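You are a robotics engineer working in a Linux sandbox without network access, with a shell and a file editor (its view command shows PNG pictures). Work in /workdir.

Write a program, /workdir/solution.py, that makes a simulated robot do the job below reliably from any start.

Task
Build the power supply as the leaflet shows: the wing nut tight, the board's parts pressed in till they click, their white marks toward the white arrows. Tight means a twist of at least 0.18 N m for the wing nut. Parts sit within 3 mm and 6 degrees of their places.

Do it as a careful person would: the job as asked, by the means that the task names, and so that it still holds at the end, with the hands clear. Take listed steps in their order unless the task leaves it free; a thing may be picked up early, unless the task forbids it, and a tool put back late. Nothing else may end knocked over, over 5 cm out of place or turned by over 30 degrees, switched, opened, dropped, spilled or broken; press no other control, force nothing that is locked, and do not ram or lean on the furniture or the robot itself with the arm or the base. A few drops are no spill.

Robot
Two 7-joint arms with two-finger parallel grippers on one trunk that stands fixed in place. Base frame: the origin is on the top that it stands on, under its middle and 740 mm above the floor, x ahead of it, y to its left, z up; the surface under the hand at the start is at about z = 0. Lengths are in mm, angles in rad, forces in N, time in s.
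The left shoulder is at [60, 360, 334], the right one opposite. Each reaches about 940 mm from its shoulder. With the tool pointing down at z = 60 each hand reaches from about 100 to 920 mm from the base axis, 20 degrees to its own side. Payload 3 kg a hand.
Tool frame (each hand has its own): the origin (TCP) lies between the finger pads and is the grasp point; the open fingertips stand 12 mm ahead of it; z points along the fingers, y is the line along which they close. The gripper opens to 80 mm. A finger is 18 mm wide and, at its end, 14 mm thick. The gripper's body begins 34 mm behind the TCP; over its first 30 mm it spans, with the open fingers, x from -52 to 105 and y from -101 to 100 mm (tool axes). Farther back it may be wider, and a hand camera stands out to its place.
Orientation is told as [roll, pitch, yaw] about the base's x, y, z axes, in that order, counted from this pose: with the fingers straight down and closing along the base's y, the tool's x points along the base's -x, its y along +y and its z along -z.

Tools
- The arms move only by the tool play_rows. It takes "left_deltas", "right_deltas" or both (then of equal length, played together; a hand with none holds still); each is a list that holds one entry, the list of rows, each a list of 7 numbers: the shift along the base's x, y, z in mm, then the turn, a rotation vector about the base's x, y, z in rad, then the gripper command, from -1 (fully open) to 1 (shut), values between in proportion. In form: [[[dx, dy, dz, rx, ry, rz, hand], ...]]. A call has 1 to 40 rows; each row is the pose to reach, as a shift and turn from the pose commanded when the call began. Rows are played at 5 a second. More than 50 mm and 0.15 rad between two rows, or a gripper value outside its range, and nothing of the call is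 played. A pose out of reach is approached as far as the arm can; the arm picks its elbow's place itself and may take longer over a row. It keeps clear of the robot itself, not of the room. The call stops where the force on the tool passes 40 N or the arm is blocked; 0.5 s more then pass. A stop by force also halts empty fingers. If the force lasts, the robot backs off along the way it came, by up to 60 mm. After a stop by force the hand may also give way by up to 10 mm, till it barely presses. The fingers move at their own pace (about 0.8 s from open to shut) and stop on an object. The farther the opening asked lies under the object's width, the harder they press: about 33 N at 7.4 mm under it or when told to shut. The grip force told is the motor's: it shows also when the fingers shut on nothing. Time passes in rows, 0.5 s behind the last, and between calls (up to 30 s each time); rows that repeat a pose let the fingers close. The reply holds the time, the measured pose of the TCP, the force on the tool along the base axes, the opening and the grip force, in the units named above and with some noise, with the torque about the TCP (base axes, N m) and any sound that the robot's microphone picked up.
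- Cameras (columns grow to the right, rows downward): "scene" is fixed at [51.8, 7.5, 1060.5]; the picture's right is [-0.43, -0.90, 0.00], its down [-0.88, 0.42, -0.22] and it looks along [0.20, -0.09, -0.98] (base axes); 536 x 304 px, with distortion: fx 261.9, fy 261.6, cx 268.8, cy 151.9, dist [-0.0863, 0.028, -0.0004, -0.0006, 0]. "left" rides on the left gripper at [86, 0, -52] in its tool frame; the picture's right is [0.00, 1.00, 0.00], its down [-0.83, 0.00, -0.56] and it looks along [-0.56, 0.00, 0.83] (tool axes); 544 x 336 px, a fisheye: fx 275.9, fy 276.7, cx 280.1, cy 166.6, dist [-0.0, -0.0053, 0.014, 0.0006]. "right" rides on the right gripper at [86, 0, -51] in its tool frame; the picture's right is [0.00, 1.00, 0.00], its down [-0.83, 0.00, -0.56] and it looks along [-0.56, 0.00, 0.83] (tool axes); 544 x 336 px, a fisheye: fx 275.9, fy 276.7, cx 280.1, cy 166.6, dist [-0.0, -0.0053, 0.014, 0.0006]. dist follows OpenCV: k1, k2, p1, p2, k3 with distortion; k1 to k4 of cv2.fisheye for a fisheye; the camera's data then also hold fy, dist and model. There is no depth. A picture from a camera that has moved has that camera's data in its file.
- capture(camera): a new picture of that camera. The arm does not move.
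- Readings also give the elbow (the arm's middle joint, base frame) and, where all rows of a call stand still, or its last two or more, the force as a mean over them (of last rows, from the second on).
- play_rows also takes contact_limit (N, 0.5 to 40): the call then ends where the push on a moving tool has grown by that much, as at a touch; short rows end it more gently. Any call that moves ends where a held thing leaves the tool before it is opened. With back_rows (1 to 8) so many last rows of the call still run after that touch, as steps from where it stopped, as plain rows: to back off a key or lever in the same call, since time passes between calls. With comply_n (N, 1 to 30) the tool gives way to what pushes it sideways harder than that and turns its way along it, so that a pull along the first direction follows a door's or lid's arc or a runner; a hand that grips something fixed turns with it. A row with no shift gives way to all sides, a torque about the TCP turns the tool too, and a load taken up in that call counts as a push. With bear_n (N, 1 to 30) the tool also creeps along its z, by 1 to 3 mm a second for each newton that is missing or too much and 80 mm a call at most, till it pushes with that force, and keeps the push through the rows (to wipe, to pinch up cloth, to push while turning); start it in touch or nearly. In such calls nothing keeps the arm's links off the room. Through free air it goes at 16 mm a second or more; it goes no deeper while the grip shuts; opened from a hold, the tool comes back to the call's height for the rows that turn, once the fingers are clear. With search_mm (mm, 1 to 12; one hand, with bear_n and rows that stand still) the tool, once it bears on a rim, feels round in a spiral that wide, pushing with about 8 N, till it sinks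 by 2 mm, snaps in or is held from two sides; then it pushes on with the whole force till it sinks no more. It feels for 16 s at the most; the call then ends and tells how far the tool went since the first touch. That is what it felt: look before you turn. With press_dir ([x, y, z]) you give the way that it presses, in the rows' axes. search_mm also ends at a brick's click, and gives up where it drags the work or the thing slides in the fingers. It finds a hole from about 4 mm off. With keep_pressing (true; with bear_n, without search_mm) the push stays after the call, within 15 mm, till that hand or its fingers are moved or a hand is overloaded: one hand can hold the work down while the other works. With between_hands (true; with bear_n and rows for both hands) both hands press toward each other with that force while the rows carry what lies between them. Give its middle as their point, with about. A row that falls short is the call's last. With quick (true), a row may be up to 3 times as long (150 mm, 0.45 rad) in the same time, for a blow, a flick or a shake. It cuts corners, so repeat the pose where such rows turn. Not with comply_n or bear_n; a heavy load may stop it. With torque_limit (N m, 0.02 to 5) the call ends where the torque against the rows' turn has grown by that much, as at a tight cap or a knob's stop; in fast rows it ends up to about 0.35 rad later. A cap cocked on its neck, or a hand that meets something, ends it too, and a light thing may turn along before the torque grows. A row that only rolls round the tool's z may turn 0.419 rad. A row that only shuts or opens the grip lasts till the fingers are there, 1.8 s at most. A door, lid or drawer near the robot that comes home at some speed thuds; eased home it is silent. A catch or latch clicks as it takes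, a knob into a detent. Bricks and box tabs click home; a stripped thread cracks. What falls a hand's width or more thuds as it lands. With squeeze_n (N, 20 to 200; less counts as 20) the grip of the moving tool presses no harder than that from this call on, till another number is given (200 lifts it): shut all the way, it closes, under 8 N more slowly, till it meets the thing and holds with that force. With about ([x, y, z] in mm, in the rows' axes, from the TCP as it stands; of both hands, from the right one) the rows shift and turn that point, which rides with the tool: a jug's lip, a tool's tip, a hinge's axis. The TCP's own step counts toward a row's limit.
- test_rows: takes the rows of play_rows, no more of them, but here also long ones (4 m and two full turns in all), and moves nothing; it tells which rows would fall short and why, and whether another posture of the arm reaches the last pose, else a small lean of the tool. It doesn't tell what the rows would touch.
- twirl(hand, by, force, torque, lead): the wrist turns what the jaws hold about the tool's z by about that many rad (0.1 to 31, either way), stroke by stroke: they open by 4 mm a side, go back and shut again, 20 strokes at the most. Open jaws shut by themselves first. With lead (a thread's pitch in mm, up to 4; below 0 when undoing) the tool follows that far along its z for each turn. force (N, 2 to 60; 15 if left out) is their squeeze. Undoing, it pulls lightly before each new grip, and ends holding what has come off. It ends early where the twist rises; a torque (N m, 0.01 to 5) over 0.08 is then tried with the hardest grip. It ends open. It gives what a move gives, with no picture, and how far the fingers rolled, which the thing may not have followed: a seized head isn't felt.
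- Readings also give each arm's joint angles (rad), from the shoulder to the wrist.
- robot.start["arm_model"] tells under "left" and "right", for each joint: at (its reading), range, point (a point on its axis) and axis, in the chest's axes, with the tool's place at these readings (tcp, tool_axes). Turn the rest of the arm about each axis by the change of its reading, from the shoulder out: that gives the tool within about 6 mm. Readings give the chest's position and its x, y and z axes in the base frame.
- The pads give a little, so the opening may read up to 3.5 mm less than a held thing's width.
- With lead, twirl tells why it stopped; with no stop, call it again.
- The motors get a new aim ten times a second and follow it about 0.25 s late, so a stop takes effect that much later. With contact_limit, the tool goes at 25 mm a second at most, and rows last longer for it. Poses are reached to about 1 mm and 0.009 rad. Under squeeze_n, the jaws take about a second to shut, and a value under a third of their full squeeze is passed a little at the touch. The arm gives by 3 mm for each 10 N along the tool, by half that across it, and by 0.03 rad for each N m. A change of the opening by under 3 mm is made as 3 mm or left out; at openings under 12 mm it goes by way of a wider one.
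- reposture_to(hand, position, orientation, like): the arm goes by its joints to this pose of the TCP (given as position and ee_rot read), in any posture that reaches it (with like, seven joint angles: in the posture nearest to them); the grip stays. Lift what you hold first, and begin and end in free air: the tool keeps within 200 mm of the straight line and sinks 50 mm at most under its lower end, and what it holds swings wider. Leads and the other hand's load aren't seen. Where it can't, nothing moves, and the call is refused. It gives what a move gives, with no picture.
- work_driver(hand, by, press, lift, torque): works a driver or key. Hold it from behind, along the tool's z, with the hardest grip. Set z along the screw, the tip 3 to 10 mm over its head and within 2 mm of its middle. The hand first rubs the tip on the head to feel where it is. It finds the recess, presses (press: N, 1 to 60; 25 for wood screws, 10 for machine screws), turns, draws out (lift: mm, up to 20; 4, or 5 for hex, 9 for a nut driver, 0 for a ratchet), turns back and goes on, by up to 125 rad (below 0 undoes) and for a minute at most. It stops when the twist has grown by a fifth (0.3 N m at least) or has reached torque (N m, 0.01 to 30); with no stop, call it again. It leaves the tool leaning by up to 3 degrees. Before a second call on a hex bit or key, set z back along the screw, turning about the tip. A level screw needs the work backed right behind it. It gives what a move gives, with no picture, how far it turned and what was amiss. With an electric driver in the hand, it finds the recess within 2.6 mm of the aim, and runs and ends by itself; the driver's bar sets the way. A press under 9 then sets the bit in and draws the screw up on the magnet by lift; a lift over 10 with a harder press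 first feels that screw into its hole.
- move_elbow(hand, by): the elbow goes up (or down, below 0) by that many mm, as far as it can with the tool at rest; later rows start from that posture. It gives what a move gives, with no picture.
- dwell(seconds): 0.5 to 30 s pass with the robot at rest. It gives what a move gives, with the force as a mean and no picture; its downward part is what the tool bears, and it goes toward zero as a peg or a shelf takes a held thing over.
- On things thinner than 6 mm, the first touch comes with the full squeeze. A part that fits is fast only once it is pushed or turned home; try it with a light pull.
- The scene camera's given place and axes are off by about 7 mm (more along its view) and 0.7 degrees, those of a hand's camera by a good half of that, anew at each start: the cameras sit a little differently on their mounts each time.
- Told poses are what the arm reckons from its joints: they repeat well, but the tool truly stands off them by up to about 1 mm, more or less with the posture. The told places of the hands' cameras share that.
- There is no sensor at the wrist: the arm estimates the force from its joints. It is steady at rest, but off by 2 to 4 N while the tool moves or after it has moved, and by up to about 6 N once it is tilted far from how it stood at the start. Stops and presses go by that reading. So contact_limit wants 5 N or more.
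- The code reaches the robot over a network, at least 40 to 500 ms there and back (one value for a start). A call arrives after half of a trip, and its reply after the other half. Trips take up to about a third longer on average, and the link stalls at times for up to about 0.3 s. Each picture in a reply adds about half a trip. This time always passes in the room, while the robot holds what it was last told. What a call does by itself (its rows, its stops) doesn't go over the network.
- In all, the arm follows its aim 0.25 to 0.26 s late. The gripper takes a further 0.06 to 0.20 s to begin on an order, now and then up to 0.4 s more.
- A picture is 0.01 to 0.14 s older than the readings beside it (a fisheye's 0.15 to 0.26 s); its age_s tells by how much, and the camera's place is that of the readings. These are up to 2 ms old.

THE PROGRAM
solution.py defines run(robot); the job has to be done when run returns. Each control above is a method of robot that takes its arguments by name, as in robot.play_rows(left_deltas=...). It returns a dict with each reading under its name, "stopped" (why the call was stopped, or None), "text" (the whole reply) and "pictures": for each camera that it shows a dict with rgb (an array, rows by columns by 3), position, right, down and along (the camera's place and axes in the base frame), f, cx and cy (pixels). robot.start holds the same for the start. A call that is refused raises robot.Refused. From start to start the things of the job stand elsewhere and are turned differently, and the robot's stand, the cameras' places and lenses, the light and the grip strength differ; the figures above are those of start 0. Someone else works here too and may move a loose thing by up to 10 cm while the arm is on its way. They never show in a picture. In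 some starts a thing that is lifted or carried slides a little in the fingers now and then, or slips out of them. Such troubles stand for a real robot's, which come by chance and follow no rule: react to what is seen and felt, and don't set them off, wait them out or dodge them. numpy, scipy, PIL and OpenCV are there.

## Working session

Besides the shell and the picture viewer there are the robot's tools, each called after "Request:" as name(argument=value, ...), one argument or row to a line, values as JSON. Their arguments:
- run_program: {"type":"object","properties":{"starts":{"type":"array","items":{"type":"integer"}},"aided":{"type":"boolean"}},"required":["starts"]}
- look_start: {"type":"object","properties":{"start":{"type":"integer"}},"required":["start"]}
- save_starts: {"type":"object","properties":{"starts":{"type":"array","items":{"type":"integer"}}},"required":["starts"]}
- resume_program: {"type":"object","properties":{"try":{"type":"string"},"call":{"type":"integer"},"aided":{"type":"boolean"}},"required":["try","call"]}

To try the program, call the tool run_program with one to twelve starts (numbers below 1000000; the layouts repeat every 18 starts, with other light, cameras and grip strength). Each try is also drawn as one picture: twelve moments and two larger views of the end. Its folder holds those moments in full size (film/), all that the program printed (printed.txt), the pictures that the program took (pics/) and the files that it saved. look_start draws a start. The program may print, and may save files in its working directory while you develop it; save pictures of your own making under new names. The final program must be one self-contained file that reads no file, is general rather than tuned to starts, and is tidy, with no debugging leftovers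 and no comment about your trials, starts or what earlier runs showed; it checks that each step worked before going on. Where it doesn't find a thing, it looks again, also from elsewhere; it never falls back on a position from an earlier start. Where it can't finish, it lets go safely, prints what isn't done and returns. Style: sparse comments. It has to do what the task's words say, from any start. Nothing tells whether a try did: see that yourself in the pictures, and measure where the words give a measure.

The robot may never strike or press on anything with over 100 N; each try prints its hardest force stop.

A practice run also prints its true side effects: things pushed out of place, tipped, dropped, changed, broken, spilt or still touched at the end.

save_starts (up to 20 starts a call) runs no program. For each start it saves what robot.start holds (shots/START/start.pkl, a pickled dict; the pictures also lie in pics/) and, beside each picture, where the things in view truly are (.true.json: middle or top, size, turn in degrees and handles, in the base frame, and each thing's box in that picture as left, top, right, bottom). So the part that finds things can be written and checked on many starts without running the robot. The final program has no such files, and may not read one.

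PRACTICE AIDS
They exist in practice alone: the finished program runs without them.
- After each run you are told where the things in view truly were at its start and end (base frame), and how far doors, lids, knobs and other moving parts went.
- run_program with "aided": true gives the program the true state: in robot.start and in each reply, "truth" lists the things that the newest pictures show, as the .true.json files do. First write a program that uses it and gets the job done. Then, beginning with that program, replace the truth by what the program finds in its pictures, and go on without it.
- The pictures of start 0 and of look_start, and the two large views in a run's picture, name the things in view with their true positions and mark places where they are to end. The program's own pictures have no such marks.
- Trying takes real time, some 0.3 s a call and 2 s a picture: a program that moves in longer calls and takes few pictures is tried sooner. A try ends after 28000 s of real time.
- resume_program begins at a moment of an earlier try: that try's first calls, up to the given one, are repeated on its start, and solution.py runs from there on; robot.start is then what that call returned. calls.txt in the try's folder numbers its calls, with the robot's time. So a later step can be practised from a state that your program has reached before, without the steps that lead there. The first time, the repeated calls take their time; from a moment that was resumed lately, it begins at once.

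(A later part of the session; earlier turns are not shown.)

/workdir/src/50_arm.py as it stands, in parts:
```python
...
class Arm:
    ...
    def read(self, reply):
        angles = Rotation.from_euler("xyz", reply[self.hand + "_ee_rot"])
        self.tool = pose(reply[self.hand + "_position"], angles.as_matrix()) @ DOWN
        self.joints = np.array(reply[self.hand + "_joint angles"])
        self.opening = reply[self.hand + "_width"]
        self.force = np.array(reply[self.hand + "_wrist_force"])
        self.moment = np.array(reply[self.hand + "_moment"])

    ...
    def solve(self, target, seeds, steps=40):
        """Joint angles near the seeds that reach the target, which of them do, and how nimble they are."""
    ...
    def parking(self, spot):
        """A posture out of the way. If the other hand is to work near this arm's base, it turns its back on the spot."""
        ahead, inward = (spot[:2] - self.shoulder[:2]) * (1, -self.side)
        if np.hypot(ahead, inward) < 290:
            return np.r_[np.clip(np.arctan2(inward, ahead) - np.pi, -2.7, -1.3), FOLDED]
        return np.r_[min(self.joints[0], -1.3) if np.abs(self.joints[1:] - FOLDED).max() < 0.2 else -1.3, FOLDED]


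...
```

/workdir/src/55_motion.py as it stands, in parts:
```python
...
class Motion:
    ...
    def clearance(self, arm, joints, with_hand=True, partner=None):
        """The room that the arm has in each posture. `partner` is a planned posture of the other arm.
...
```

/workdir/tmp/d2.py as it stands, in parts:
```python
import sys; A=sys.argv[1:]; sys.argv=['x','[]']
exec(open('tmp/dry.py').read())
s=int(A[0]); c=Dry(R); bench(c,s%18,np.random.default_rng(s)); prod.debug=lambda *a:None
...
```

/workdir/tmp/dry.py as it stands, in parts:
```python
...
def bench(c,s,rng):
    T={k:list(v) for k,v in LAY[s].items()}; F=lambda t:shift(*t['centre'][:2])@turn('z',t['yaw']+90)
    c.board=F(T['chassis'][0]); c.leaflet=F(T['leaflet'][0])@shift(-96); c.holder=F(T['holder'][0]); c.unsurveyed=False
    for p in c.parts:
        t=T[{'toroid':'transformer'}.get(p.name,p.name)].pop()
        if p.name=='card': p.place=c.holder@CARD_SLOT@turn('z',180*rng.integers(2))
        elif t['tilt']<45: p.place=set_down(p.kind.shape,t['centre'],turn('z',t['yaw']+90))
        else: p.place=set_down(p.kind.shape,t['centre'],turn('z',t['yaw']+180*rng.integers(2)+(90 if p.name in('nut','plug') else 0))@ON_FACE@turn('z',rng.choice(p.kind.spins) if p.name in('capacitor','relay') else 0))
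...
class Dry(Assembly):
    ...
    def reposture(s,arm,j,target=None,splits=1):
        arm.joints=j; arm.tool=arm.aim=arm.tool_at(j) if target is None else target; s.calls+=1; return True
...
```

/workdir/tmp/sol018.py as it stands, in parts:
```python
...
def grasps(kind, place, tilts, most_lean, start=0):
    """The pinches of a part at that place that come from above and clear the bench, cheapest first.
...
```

View /workdir/shots/10/pics/000_scene.png

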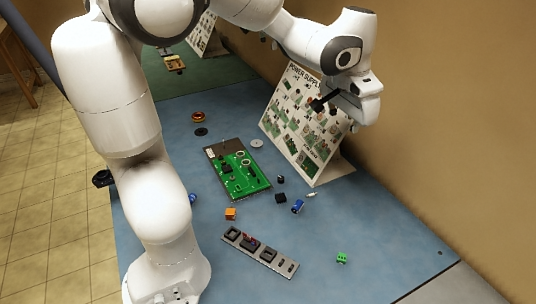

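```bash
cd /workdir && cat > tmp/d3.py <<'E'
import sys; sys.argv=['x','[]']
exec(open('tmp/dry.py').read())
c=Dry(R); bench(c,2,np.random.default_rng(2)); prod.debug=lambda *a:None
for a in c.arms: c.reposture(a,a.parking(np.zeros(3)))
part=c.parts[8]; arm=c.arms[1]; rng=np.random.default_rng(0)
W={}
for g in grasps(part.kind,part.place,range(-170,181,10),60,0): W.setdefault(g.way,[]).append(g)
for hi in (2.91,3.07):
  arm.high[3]=hi
  for w in [(0,90,30),(0,90,40),(0,90,50),(0,270,-30),(0,270,-20),(0,270,0)]:
    T=part.place@W[w][0].tool
    q,g,n=arm.solve(T,rng.uniform(arm.low,arm.high,(1500,7)),80); q=q[g]; n=n[g]
    if len(q)==0: print(w,'none'); continue
    r=c.clearance(arm,q,False); sl=np.minimum(q-arm.low,arm.high-q).min(1); k=np.argsort(-np.minimum(r/100,sl-.07))[0]
    print(hi,w,len(q),r.max().round(),'q4min',q[:,3].min().round(2),q[k],r[k].round(),n[k].round(2))
E
OMP_NUM_THREADS=1 python tmp/d3.py
```

```text
2.91 (0, 90, 30) 44 21.0 q4min 2.55 [-0.81  0.65 -0.2   2.55 -2.79 -0.5  -3.41] 21.0 0.38
2.91 (0, 90, 40) 200 32.0 q4min 2.83 [ 1.03  1.64 -1.11  2.83  1.53  2.01 -0.83] 32.0 0.35
2.91 (0, 90, 50) 331 29.0 q4min 2.7 [ 0.82  1.51 -1.11  2.71  1.33  1.93 -0.86] 28.0 0.42
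(0, 270, -30) none
2.91 (0, 270, -20) 133 52.0 q4min 2.68 [-1.29  0.55  0.49  2.69  2.64 -0.33  0.78] 51.0 0.25
(0, 270, 0) none
3.07 (0, 90, 30) 284 21.0 q4min 2.55 [ 1.04  1.28 -1.14  2.95  1.57  1.58 -0.75] 21.0 0.32
3.07 (0, 90, 40) 482 32.0 q4min 2.83 [ 0.95  1.48 -1.13  2.83  1.47  1.85 -0.82] 32.0 0.37
3.07 (0, 90, 50) 448 28.0 q4min 2.7 [ 0.75  1.37 -1.1   2.72  1.27  1.79 -0.83] 28.0 0.42
3.07 (0, 270, -30) 104 -43.0 q4min 2.96 [-2.79  1.08  1.1   2.96 -1.41  1.23 -2.12] -43.0 0.29
3.07 (0, 270, -20) 138 52.0 q4min 2.68 [-0.76  0.53 -0.3   2.7  -2.61 -0.33 -0.48] 52.0 0.24
3.07 (0, 270, 0) 199 20.0 q4min 2.92 [-0.38  0.31 -0.15  2.93  2.72  0.11  0.99] 12.0 0.17
```

```bash
cd /workdir && ls && wc -l src/*.py && cat mk.sh rs.sh && cat exp.py
```

```text
ba.py
cam0.py
chk.py
dbg.txt
dev.py
devlib.py
exp.py
exp2.py
expbase.py
fb2.py
fitboard.py
fitparts.py
kin0.py
kin1.py
mk.sh
mont.py
old
parts0.py
pics
rs.sh
runs
shots
show.py
solution.py
src
start0
tmp
    78 src/10_base.py
    22 src/15_debug.py
   113 src/20_shape.py
    71 src/25_models.py
   140 src/27_parts.py
   156 src/30_view.py
    57 src/32_search.py
    28 src/34_calib.py
   110 src/36_locate.py
   160 src/38_survey.py
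   103 src/45_grasp.py
   125 src/50_arm.py
   246 src/55_motion.py
   151 src/60_bench.py
   216 src/70_looking.py
   233 src/75_handling.py
   184 src/80_fitting.py
  2193 total
#!/bin/sh
cd /workdir; cat src/[0-8]*.py "$@" > solution.py; python -c "import solution"
#!/bin/sh
cd /workdir
python - "$1" > tmp/_state.py <<'P'
import sys,base64
print("import base64\nSTATE=pickle.loads(base64.b64decode(%r))"%base64.b64encode(open(f'runs/{sys.argv[1]}/state.pkl','rb').read()))
print('''def restore(robot):
    first=dict(robot.start); first.update(START0)
    class Shim:
        start=first; Refused=robot.Refused
        def __getattr__(s,n): return getattr(robot,n)
    c=Assembly(Shim()); c.board,c.leaflet,c.holder=STATE['board'],STATE['leaflet'],STATE['holder']; c.unsurveyed=False
    for p,(a,b) in zip(c.parts,STATE['parts']): p.place,p.fitted=a,b
    for a,(m,b,aim,asked,l) in zip(c.arms,STATE['arms']):
        a.mount,a.balance,a.aim,a.asked=m,b,aim,asked
        if l: a.load=Load(c.parts[l[0]],l[1],l[2],c.parts[l[0]].kind.alike)
    return c''')
import pickle
S=pickle.load(open('shots/%d/start.pkl'%(int(sys.argv[1].split('start')[1])%18),'rb'))
print('START0=',{k:S[k] for k in ('arm_model','chest position')})
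P
cat src/[0-8]*.py tmp/_state.py "$2" > solution.py; python -c "import solution"
import traceback
def run(robot):
    t0=time.time(); c=Assembly(robot)
    try:
        c.survey(); debug('surveyed',time.time()-t0,c.reply['time'],[p.name for p in c.parts if p.place is None])
        for part in c.parts:
            debug('==',part.name,round(time.time()-t0),c.reply['time'])
            try: c.install(part)
            except Trouble as e:
                print('FAILED',part.name,e); debug('FAILED',part.name,e)
                c.stand_back()
                for a in c.arms:
                    if a.load: c.lay_down(a)
    except Exception: print(traceback.format_exc())
    finally:
        save_log(); pickle.dump(state(c),open('state.pkl','wb'))
    print('end',time.time()-t0,c.reply['time'])
def state(c):
    return dict(board=c.board,leaflet=c.leaflet,holder=c.holder,parts=[(p.place,p.fitted) for p in c.parts],arms=[(a.mount,a.balance,a.aim,a.asked,a.load and (c.parts.index(a.load.part),a.load.held,a.load.width)) for a in c.arms])
```

```bash
cd /workdir && cat src/0*.py src/1*.py src/2*.py
```

```text
"""Builds the power supply with two arms, guided by the hand cameras. Lengths are in mm."""
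from dataclasses import dataclass, field
from functools import cache, cached_property

import cv2
import numpy as np
from scipy import ndimage
from scipy.optimize import least_squares, linear_sum_assignment
from scipy.spatial.transform import Rotation

HANDS = ("left", "right")
UP = np.array([0.0, 0.0, 1.0])


class Trouble(Exception):
    """A step did not work."""


class Lost(Trouble):
    """A part is not where it was thought to be."""


class Refusal(Trouble):
    """The robot did not take a call."""


# ---------------------------------------------------------------- poses (4 x 4 matrices)

def pose(position=(0, 0, 0), axes=np.eye(3)):
    result = np.eye(4)
    result[:3, :3], result[:3, 3] = axes, position
    return result


def shift(x=0.0, y=0.0, z=0.0):
    return pose((x, y, z))


def turn(axes, degrees):
    return pose(axes=Rotation.from_euler(axes, degrees, degrees=True).as_matrix())


def twist(six):
    return pose(six[:3], Rotation.from_rotvec(six[3:6]).as_matrix())


def inverse(frame):
    return pose(-frame[:3, :3].T @ frame[:3, 3], frame[:3, :3].T)


def carry(frame, points):
    return np.asarray(points) @ frame[:3, :3].T + frame[:3, 3]


def unit(vectors):
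    return vectors / (np.linalg.norm(vectors, axis=-1, keepdims=True) + 1e-12)


def grid(*axes):
    return np.stack(np.meshgrid(*axes), -1).reshape(-1, len(axes))


def gap(first, second):
    """Distance in mm and angle in degrees between two poses."""
    step = inverse(first) @ second
    return np.linalg.norm(step[:3, 3]), np.degrees(Rotation.from_matrix(step[:3, :3]).magnitude())


def heading(vector):
    return np.degrees(np.arctan2(vector[1], vector[0]))


def lean(frame):
    return np.degrees(np.arccos(np.clip(frame[2, 2], -1, 1)))


DOWN = turn("y", 180)

import pickle, time
np.set_printoptions(precision=2, suppress=True, linewidth=170)
LOG = []
TAG = [""]
np.set_printoptions(legacy="1.25")
DBG = open("dbg.txt", "w") if __name__ not in ("prod",) else None
def debug(*a):
    print("  .", *[round(float(x), 2) if isinstance(x, (float, np.floating)) else x for x in a], flush=True, file=DBG)
def record(view, picture, cell, shot):
    LOG.append(dict(tag=TAG[0], pic=picture, hand=view.hand, tool=view.tool, mount=view.mount, opening=view.opening, joints=cell.arms[HANDS.index(view.hand)].joints, told=cell.arms[HANDS.index(view.hand)].tool, truth=cell.reply.get("truth"), time=cell.reply["time"], balance=cell.arms[HANDS.index(view.hand)].balance, board=getattr(cell, "board", None), load=[a.load and (a.load.part.name, a.load.held) for a in cell.arms], tools=[(a.tool, a.opening) for a in cell.arms], parts=[(p.name, p.place, p.fitted) for p in cell.parts], fixed=(cell.leaflet, cell.holder)))
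    TRUTH[:] = LOG[-1]["truth"] = shot.get("truth") or []
def save_log():
    pickle.dump(LOG, open("log.pkl", "wb"))
TRUTH = []
def truly(part, place):
    name = {"toroid": "transformer"}.get(part.name, part.name)
    near = [(place[:3, 3] - t["centre"], t.get("yaw"), t.get("tilt")) for t in TRUTH if t["name"].split()[-1] == name]
    return min(near, key=lambda n: np.linalg.norm(n[0])) if near else None
def degs(frame):
    return untwist(frame) * [1, 1, 1, 57.3, 57.3, 57.3]
def said(cell):
    return [l[:150] for l in cell.reply["text"].splitlines() if not l.startswith(("left", "right", "time", "chest", "head", "truth"))][:4]

# ---------------------------------------------------------------- shapes

# Colour under the bench's usual light, spread of its hue, spread of its brightness (both as logarithms).
PAINTS = {
    "mat": ((90, 115, 135), 0.07, 0.40), "pcb": ((28, 112, 45), 0.35, 0.40), "trace": ((55, 160, 85), 0.35, 0.40),
    "white": ((185, 180, 168), 0.08, 0.35), "black": ((40, 38, 38), 0.10, 0.55), "hole": ((12, 12, 12), 0.15, 0.60),
    "steel": ((135, 128, 120), 0.08, 0.60), "brass": ((135, 100, 35), 0.22, 0.55), "green": ((52, 125, 55), 0.20, 0.50),
    "orange": ((205, 115, 40), 0.20, 0.40), "blue": ((28, 50, 115), 0.20, 0.45), "red": ((100, 26, 26), 0.25, 0.45),
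    "copper": ((125, 55, 20), 0.25, 0.55), "yellow": ((115, 92, 28), 0.20, 0.45), "grey": ((115, 110, 105), 0.06, 0.40),
    "paper": ((150, 145, 125), 0.20, 0.50), "other": ((110, 110, 110), 0.60, 0.90),
}
METALS = ("steel", "brass", "copper")
PAINT = {name: index for index, name in enumerate(PAINTS)}
COLOURS, HUE_SPREAD, SHADE_SPREAD = (np.array(column, float) for column in zip(*PAINTS.values()))
SHADE_UNKNOWN = np.isin(np.arange(len(PAINTS)), [PAINT["steel"], PAINT["other"]])


def circle(x, y, radius, corners=24):
    angles = (np.arange(corners) + 0.5) * 2 * np.pi / corners
    radius = radius * (1 + (np.pi / corners) ** 2 / 3)
    return np.c_[x + radius * np.cos(angles), y + radius * np.sin(angles)]


def rectangle(x, y, dx, dy):
    return np.array([[-1, -1], [1, -1], [1, 1], [-1, 1]]) * (dx / 2, dy / 2) + (x, y)


class Shape:
    """Painted convex prisms. Their edges are kept as short pieces, with the faces that meet there."""

    def __init__(self, piece=4.0):
        self.piece = piece
        self.planes, self.starts, self.paints = np.zeros((0, 4)), [], []
        self.ends, self.faces, self.smooth = np.zeros((0, 2, 3)), np.zeros((0, 2, 3)), np.zeros(0, bool)
        self.corners, self.balls = np.zeros((0, 3)), np.zeros((0, 4))

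    def prism(self, outline, low, high, paint, frame=np.eye(4), taper=1.0):
        outline = np.asarray(outline, float)
        after = np.roll(outline, -1, 0)
        if np.sum(outline[:, 0] * after[:, 1] - outline[:, 1] * after[:, 0]) < 0:
            return self.prism(outline[::-1], low, high, paint, frame, taper)
        count, axis = len(outline), frame[:3, 2]
        tapered = outline.mean(0) + taper * (outline - outline.mean(0))
        bottom, top = (carry(frame, np.c_[rim, np.full(count, z)]) for rim, z in ((outline, low), (tapered, high)))
        sides = unit(np.cross(np.roll(top, -1, 0) - top, top - bottom))
        normals, corners = np.vstack([sides, axis, -axis]), np.vstack([bottom, top])
        reach = np.sum(normals * np.vstack([top, top[0], bottom[0]]), 1)
        self.starts.append(len(self.planes))
        self.paints.append(PAINT[paint])
        self.planes = np.vstack([self.planes, np.c_[normals, reach]])
        self.corners = np.vstack([self.corners, corners])
        middle = corners.mean(0)
        self.balls = np.vstack([self.balls, np.r_[middle, np.linalg.norm(corners - middle, axis=1).max()]])
        edges = [(top[i - 1], top[i], sides[i - 1], axis, False) for i in range(count)]
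        if high - low > 0.5:
            edges += [(bottom[i - 1], bottom[i], sides[i - 1], -axis, False) for i in range(count)]
            edges += [(bottom[i], top[i], sides[i - 1], sides[i], count > 10) for i in range(count)]
        ends, faces, smooth = [], [], []
        for first, last, face, other_face, rounded in edges:
            stops = np.linspace(first, last, 2 + max(int(np.linalg.norm(last - first) / self.piece - 0.37), 0))
            ends += list(zip(stops[:-1], stops[1:]))
            faces += [(face, other_face)] * (len(stops) - 1)
            smooth += [rounded] * (len(stops) - 1)
        self.ends, self.faces = np.vstack([self.ends, ends]), np.vstack([self.faces, faces])
        self.smooth = np.r_[self.smooth, smooth]
        return self

    def box(self, x, y, dx, dy, low, high, paint="other", frame=np.eye(4)):
        return self.prism(rectangle(x, y, dx, dy), low, high, paint, frame)

    def rod(self, x, y, diameter, low, high, paint="other", frame=np.eye(4), taper=1.0):
        return self.prism(circle(x, y, diameter / 2, 24 if diameter > 9 else 12), low, high, paint, frame, taper)

    def mark(self, outline, level, paint, frame=np.eye(4)):
        return self.prism(outline, level - 0.05, level + 0.05, paint, frame)

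    def distance(self, place, points):
        """How far the points are from the shape at that place, at least."""
        heights = carry(inverse(place), points) @ self.planes[:, :3].T - self.planes[:, 3]
        return np.maximum.reduceat(heights, self.starts, -1).min(-1)

    def cast(self, place, rays):
        """Depth, paint and normal where unit rays from the origin meet the shape at that place."""
        normals = (self.planes[:, :3] @ place[:3, :3].T).astype(np.float32)
        reach = (self.planes[:, 3] + normals @ place[:3, 3]).astype(np.float32)
        rays, centres = rays.astype(np.float32), carry(place, self.balls[:, :3])
        passing = (centres @ rays.T) ** 2 > (np.sum(centres ** 2, 1) - self.balls[:, 3] ** 2)[:, None]
        depth, paint, face = np.full(len(rays), np.inf), np.zeros(len(rays), int), np.zeros(len(rays), int)
        for first, last, colour, near in zip(self.starts, self.starts[1:] + [None], self.paints, passing):
            index = np.flatnonzero(near)
            if not len(index):
                continue
            slope = normals[first:last] @ rays[index].T + np.float32(1e-12)
            crossing = reach[first:last, None] / slope
            entering = np.where(slope < 0, crossing, -np.inf)
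            entry = entering.max(0)
            hit = (entry > 0) & (entry < np.where(slope > 0, crossing, np.inf).min(0)) & (entry < depth[index])
            index = index[hit]
            depth[index], paint[index], face[index] = entry[hit], colour, first + entering[:, hit].argmax(0)
        return depth, paint, normals[face]


def cast(things, rays, background="other"):
    depth, paint = np.full(len(rays), np.inf), np.full(len(rays), PAINT[background])
    normal, owner = np.zeros((len(rays), 3)), np.full(len(rays), -1)
    for index, (shape, place) in enumerate(things):
        hit, hit_paint, hit_normal = shape.cast(place, rays)
        nearer = hit < depth
        depth[nearer], paint[nearer], normal[nearer] = hit[nearer], hit_paint[nearer], hit_normal[nearer]
        owner[nearer] = index
    return depth, paint, normal, owner


# ---------------------------------------------------------------- the hand, the board and its parts

SIDE = turn("z", 90) @ turn("x", 90)            # outlines in (y, z), drawn out along x
FRONT = turn("x", 90)                           # outlines in (x, z), drawn out along -y

FINGER = (Shape(5).box(0, 7, 18, 14, -6, 12).box(0, 21, 21, 12, -36, -24)
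          .prism([(5, -6), (14, -5), (27, -24), (15, -24)], -10, 10, "other", SIDE))
PAD_SEEN = Shape(1e3).box(0, 7, 18, 14, -6, 10.5).box(0, 21, 21, 12, -36, -24).prism(
    [(5, -6), (14, -5), (27, -24), (15, -24)], -10, 10, "other", SIDE)
PALM_SEEN = Shape(1e3).box(0, 0, 44, 204, -100, -34)
PALM = (Shape(9).prism([(-17, -102), (17, -102), (22, -50), (22, 50), (17, 102), (-17, 102), (-22, 50), (-22, -50)], -48, -34, "other")
        .prism([(-19, -103), (19, -103), (31, -30), (31, 30), (19, 103), (-19, 103), (-31, 30), (-31, -30)], -104, -48, "other")
        .box(-38, 0, 28, 32, -79, -42).box(50, 0, 70, 24, -82, -58).rod(0, 0, 110, -200, -104)
        .box(0, 0, 25, 25, -12.5, 12.5, "other", shift(88, 0, -51) @ turn("y", -34)))


def hand_shapes(opening, tool=np.eye(4), finger=FINGER):
    half = shift(y=opening / 2)
    return [(finger, tool @ half), (finger, tool @ turn("z", 180) @ half), (PALM, tool)]


# The board's frame lies on the bench under the chassis' middle; the white arrows are on the sockets' -x side.
PCB_TOP = 15.9
SOCKETS = {"stud": (0, 112), "C1": (36, 33.8), "C2": (36, -18.25), "card": (36, -70.3), "sink": (36, -124.3),
           "fuse": (-36.1, 33.8), "relay": (-36.1, -18.25), "knob": (-36.1, -70.3), "plug": (-36.1, -124.3)}


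def board_shape():
    at = {name: shift(*spot) for name, spot in SOCKETS.items()}
    board = Shape(6).box(0, 0, 150, 320, 0, 7.35, "steel").box(0, -47.15, 135.7, 213.9, 14.3, PCB_TOP, "pcb")
    board.mark(rectangle(-57.3, 112.45, 20.5, 56.7), 7.35, "white").rod(0, 112, 5, 7, 58.8, "steel")
    for name, away in (("C1", 20.85), ("C2", 20.85), ("card", 11.8), ("relay", 20.85), ("knob", 18.85), ("plug", 13.85)):
        board.mark([(3.6 - away, 0), (-3.6 - away, 4.8), (-3.6 - away, -4.8)], PCB_TOP, "white", at[name])
    for name in ("C1", "C2"):
        board.rod(0, 0, 32.4, PCB_TOP, 26.3, "white", at[name]).mark(circle(0, 0, 12.5), 26.3, "other", at[name])
    board.box(0, 0, 10.7, 45.6, PCB_TOP, 27.7, "black", at["card"]).mark(rectangle(0, 0, 2, 36.4), 27.7, "hole", at["card"])
    board.box(-0.6, 0, 3, 9.8, PCB_TOP, 35.7, "black", at["sink"]).box(1.55, 0, 1.3, 9.8, PCB_TOP, 35.7, "steel", at["sink"])
    board.box(0, 0, 31.8, 31.8, PCB_TOP, 27.7, "black", at["relay"])
    for slot in ((8.5, 0, 1.9, 6.9), (-8.1, 0, 6.9, 1.9), (0, 8.5, 6.9, 1.9), (0, -8.5, 6.9, 1.9)):
        board.mark(rectangle(*slot), 27.7, "hole", at["relay"])
    board.rod(0, 0, 19.4, PCB_TOP, 25.1, "steel", at["knob"]).rod(0, 0, 5.4, 25.1, 38.8, "steel", at["knob"])
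    board.box(0, 0, 14.9, 27.9, PCB_TOP, 26.8, "green", at["plug"]).mark(rectangle(0, 0, 8.2, 20.8), 26.8, "other", at["plug"])
    for end in (-1, 1):
        board.box(0, end * 16.4, 16.5, 12, PCB_TOP, 24.45, "black", at["fuse"])
        for wall in ((7, end * 16.4, 2.5, 12), (-7, end * 16.4, 2.5, 12), (0, end * 21.1, 16.5, 2.5)):
            board.box(*wall, 24.45, 31.9, "brass", at["fuse"])
    for x, start in ((5.8, -118), (1.75, -62), (-2.3, -8), (61.8, -145)):
        board.mark(rectangle(x, (start + 55) / 2, 2.4, 55 - start), PCB_TOP, "trace")
    return board.mark(rectangle(22, -146.6, 80, 2.4), PCB_TOP, "trace")


BOARD = board_shape()
BOARD_BULK = Shape(8).box(0, 0, 150, 320, 0, 7.5).box(0, -47.15, 135.7, 213.9, 7.5, PCB_TOP).box(0, 112, 6, 6, 7, 59)
for socket, size in (("C1", (30, 30, 0, 26.3)), ("C2", (30, 30, 0, 26.3)), ("card", (11, 46, 0, 27.7)),
                     ("sink", (5, 10, 0, 35.7)), ("relay", (32, 32, 0, 27.7)), ("knob", (19, 19, 0, 25.1)),
                     ("knob", (6, 6, 0, 38.8)), ("plug", (15, 28, 0, 26.8))):
    BOARD_BULK.box(*SOCKETS[socket], *size)
for end in (-16.5, 16.5):
    BOARD_BULK.box(0, end, 16.5, 12, 0, 32, "other", shift(*SOCKETS["fuse"]))

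HOLDER = (Shape(8).box(0, 0, 52, 230, 0, 7.4, "steel").box(0, 28, 35.6, 46.5, 7.4, 21.7, "black")
          .box(0, 90, 35.7, 35.7, 7.4, 21.7, "black").mark(rectangle(0, 90, 24.4, 24.4), 21.7, "other")
          .box(0, -32, 35.6, 33.8, 7.4, 21.7, "black").mark(rectangle(0, -32, 10, 22), 21.7, "other")
          .box(0, -73.7, 21.4, 6.3, 7.4, 15.4, "black").box(0, -102.8, 21.4, 6.3, 7.4, 15.4, "black"))
HOLDER_BULK = Shape(8).box(0, 0, 52, 230, 0, 7.5).box(0, 29.5, 36, 157, 0, 22).box(0, -88, 22, 36, 0, 22)
CARD_SLOT = shift(-1.8, 28, 35.3)

# The leaflet's frame lies on the bench under the middle of its front edge.
LEAFLET_BULK = Shape(15).prism([(-2, 0), (198, 0), (143, 268), (133, 268)], -212, 212, "other", FRONT)
LEAFLET_SHADE = Shape(1e3).prism([(-6, 0), (260, 0), (143, 280), (120, 280)], -232, 232, "other", FRONT)


# Each part's frame lies in its middle, with z up as it is fitted and its white mark toward -x.

def with_bore(shape, diameter, low, high, paint="hole"):
    return shape.mark(circle(0, 0, diameter / 2, 12), low, paint).mark(circle(0, 0, diameter / 2, 12), high, paint)


def seat_shape():
    return with_bore(Shape().rod(0, 0, 57.9, -8, -4.4, "black").rod(0, 0, 20.6, -4.4, 7.8, "black"), 6.5, -8, 7.8)


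def toroid_shape():
    shape = Shape().rod(0, 0, 58.8, -6.2, 6.2, "yellow")
    for half in (np.eye(4), turn("x", 180)):
        shape.rod(0, 0, 58.4, 6.2, 10.8, "copper", half, 0.97).rod(0, 0, 56.6, 10.8, 13.8, "copper", half, 0.875)
        shape.mark(circle(0, 0, 12.3), 13.8, "other", half)
    return shape


def disc_shape():
    return with_bore(Shape().rod(0, 0, 50.1, -1.5, 7.5, "grey").rod(0, 0, 19.7, -7.5, -1.5, "grey"), 6.4, -7.5, 7.5)


def nut_shape():
    shape = with_bore(Shape(3).rod(0, 0, 12.8, -8.4, 0.6, "brass"), 5.9, -8.4, 0.6, "other")
    wing = np.array([(5.8, -7.7), (11.6, -5.9), (17.1, 1.4), (16.1, 8.4), (11.1, 7.2), (5.8, 0)])
    return shape.prism(wing, -1.1, 1.1, "brass", SIDE).prism(wing * (-1, 1), -1.1, 1.1, "brass", SIDE)


def capacitor_shape():
    shape = Shape().rod(0, 0, 23.9, -23.2, 18.4, "blue").box(-11.4, 0, 1.2, 8, -22.2, 17, "white")
    shape.mark(circle(0, 0, 10.4), 18.4, "black").mark(rectangle(-9.2, 0, 4.9, 8.6), 18.7, "white")
    return shape.box(0, 5, 4, 1.2, 18.4, 23.4, "steel").box(0, -5, 4, 1.2, 18.4, 23.4, "steel")


def card_shape():
    shape = Shape().box(0, 0, 1.7, 43.8, -13.4, 21, "red").box(0, 0, 1.7, 35.7, -20.6, -13.4, "brass")
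    shape.mark(rectangle(0, 16.5, 14, 8), -0.95, "white", SIDE)
    return shape.box(-3, -12.6, 4.4, 8.5, -8.5, 0.5, "blue").box(-2.1, 7.5, 2.6, 18.7, -6.5, 0.5, "black")


def sink_shape():
    shape = Shape().box(0, 0, 9.1, 29.8, -15, 15, "black")
    for y in np.linspace(-14.2, 14.2, 7):
        shape.box(0, y, 20.8, 1.6, -15, 15, "black")
    return shape.mark(rectangle(0, 0, 5.1, 10.8), -15, "hole").mark(rectangle(0, 0, 5.1, 10.8), 15, "hole")


def fuse_shape():
    shape = Shape().rod(0, 0, 9.7, -9.6, 9.6, "white", FRONT)
    return shape.rod(0, 0, 10.2, 9.6, 19.1, "steel", FRONT).rod(0, 0, 10.2, -19.1, -9.6, "steel", FRONT)


def relay_shape():
    shape = Shape().box(0, 0, 27.5, 27.5, -7.8, 17.9, "orange")
    shape.mark(rectangle(0, 13.5, 14.2, 8), -13.9, "white", SIDE).mark(rectangle(-10.6, 0, 6.3, 14.2), 18, "white")
    for blade in ((8.6, 0, 1, 6.1), (-8.1, 0, 6.1, 1), (0, 8.6, 6.1, 1), (0, -8.6, 6.1, 1)):
        shape.box(*blade, -17.9, -7.8, "brass")
    return shape


def knob_shape():
    shape = Shape().rod(0, 0, 23.5, -9.6, 9.3, "black").mark(circle(0, 0, 3.4, 12), -9.6, "hole")
    return shape.box(-6.6, 0, 11.2, 3.1, 9.3, 9.8, "white").box(-11.9, 0, 1, 3.1, -8.5, 9.3, "white")


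def plug_shape():
    shape = Shape().box(0, 0, 14.6, 23.5, -3.3, 12.9, "green").box(-5.9, 0, 3.3, 10, 10.9, 13.2, "white")
    shape.prism([(3.9, -10.3), (3.9, 10.3), (-1.3, 10.3), (-3.9, 7.7), (-3.9, -7.7), (-1.3, -10.3)], -12.9, -3.3, "green")
    for y in (-7.6, 0, 7.6):
        shape.mark(rectangle(y, 4.3, 4.2, 5.8), 7.4, "black", SIDE).mark(circle(1.3, y, 2.5, 12), 13, "steel")
    return shape


@dataclass(eq=False)
class Pinch:
    """Opposite faces to close on. `yaws` turn the closing line about the z of `frame`; a cylinder has none."""
    yaws: tuple
    width: float
    breadth: float
    low: float
    high: float
    frame: np.ndarray = field(default_factory=pose)


def by_ends(length, breadth, height, middle=0.0):
    return Pinch(ACROSS_Y, length, breadth, -height, height, shift(z=middle) @ ON_EDGE)


@dataclass(eq=False)
class Kind:
    shape: Shape
    bulk: Shape
    rests: list             # ways to lie on the bench, the usual one first
    pinches: list
    seated: float           # height of its middle when it is home
    travel: float           # from its first touch to home
    spins: tuple = (0,)     # turns about z that change only its marks
    ends: tuple = (np.eye(4),)      # the same, end for end
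    alike: tuple = (np.eye(4),)     # turns that change nothing that shows
    round: bool = False


ALL_ROUND, FINE, SQUARE = (), tuple(range(0, 360, 10)), (0, 90, 180, 270)
ACROSS_X, ACROSS_Y = (90, 270), (0, 180)
UPRIGHT, INVERTED, ON_BACK, ON_FACE, ON_EDGE = np.eye(4), turn("x", 180), turn("y", -90), turn("y", 90), turn("x", 90)
HALF_TURNS = (np.eye(4), turn("z", 180))
KINDS = {
    "seat": Kind(seat_shape(), Shape().rod(0, 0, 57.5, -8, -4.4).rod(0, 0, 20.4, -4.4, 7.8), [UPRIGHT, INVERTED @ turn("y", 28)],
                 [Pinch(ALL_ROUND, 20.4, 0, -4, 7.8), Pinch(ALL_ROUND, 57.5, 0, -8, -4.4)], 15.5, 51.5, round=True),
    "toroid": Kind(toroid_shape(), Shape().rod(0, 0, 58, -14, 14), [UPRIGHT, ON_FACE],
                   [Pinch(ALL_ROUND, 58, 0, -7, 7)], 25.6, 47.4, alike=(UPRIGHT, INVERTED), round=True),
    "disc": Kind(disc_shape(), Shape().rod(0, 0, 50, -1.5, 7.5).rod(0, 0, 19.7, -7.5, -1.5), [UPRIGHT, INVERTED],
                 [Pinch(ALL_ROUND, 50, 0, -1.5, 7.5)], 41.5, 25, round=True),
    "nut": Kind(nut_shape(), nut_shape(), [ON_FACE, UPRIGHT, INVERTED],
                [Pinch(ACROSS_X, 12.8, 0, -8.4, 0.6), Pinch(ACROSS_Y, 34.2, 0, 0.5, 7), by_ends(13, 4, 5, -1.9)],
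                57.4, 10, alike=HALF_TURNS, round=True),
    "capacitor": Kind(capacitor_shape(), Shape().rod(0, 0, 24, -23.2, 18.4).box(0, 0, 4, 11, 18.4, 23.5), [ON_FACE, UPRIGHT],
                      [Pinch(ALL_ROUND, 24, 0, -23, 18), by_ends(46.6, 3, 5)], 40, 9.6, spins=FINE,
                      ends=(UPRIGHT, shift(z=-4.8) @ INVERTED)),
    "card": Kind(card_shape(), Shape().box(0, 0, 1.7, 44, -21, 21).box(-3, 0, 4.5, 34, -9, 7), [UPRIGHT, ON_FACE, ON_BACK],
                 [Pinch(ACROSS_X, 1.7, 20, 8, 21), Pinch(ACROSS_Y, 44, 0.8, -13, 21)], 41.1, 7.2, spins=(0, 180)),
    "sink": Kind(sink_shape(), Shape().box(0, 0, 21, 30, -15, 15), [ON_FACE, UPRIGHT, ON_EDGE],
                 [Pinch(ACROSS_X, 21, 15, -15, 15), Pinch(ACROSS_Y, 30, 10, -15, 15), by_ends(30, 10, 14)], 31, 19.7,
                 alike=HALF_TURNS + (INVERTED, turn("y", 180))),
    "fuse": Kind(fuse_shape(), Shape().rod(0, 0, 10, -19, 19, "other", FRONT), [UPRIGHT],
                 [Pinch(ACROSS_X, 10, 9.5, 0, 0), Pinch(ACROSS_Y, 38.2, 3, -3, 3)], 29.6, 6, alike=HALF_TURNS),
    "relay": Kind(relay_shape(), Shape().box(0, 0, 27.5, 27.5, -8, 18).box(0, 0, 22, 18, -18, -8), [ON_FACE, UPRIGHT, INVERTED],
                  [Pinch(SQUARE, 27.5, 13, -7.8, 17.9), by_ends(35.8, 8, 8)], 35.5, 10.1, spins=SQUARE),
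    "knob": Kind(knob_shape(), Shape().rod(0, 0, 23.5, -9.6, 9.8), [UPRIGHT, ON_FACE, INVERTED],
                 [Pinch(ALL_ROUND, 23.5, 0, -9.6, 9.3), by_ends(19.2, 8, 8)], 35.3, 13.2, spins=FINE,
                 ends=(UPRIGHT, INVERTED)),
    "plug": Kind(plug_shape(), Shape().box(0, 0, 14.6, 23.5, -3.3, 13.2).box(0, 0, 7.8, 20.6, -13, -3.3),
                 [ON_FACE, ON_EDGE, INVERTED],
                 [Pinch(ACROSS_X, 14.6, 11, -3.3, 12.9), Pinch(ACROSS_Y, 23.5, 7, -3.3, 12.9),
                  Pinch(ACROSS_Y, 20.6, 2.5, -12.9, -3.3), by_ends(26, 3.5, 10)], 31, 8.7, spins=(0, 180)),
}
STEPS = [("seat", "stud"), ("toroid", "stud"), ("disc", "stud"), ("nut", "stud"), ("capacitor", "C1"), ("capacitor", "C2"),
         ("card", "card"), ("sink", "sink"), ("fuse", "fuse"), ("relay", "relay"), ("knob", "knob"), ("plug", "plug")]cat: 'src/0*.py': No such file or directory
```

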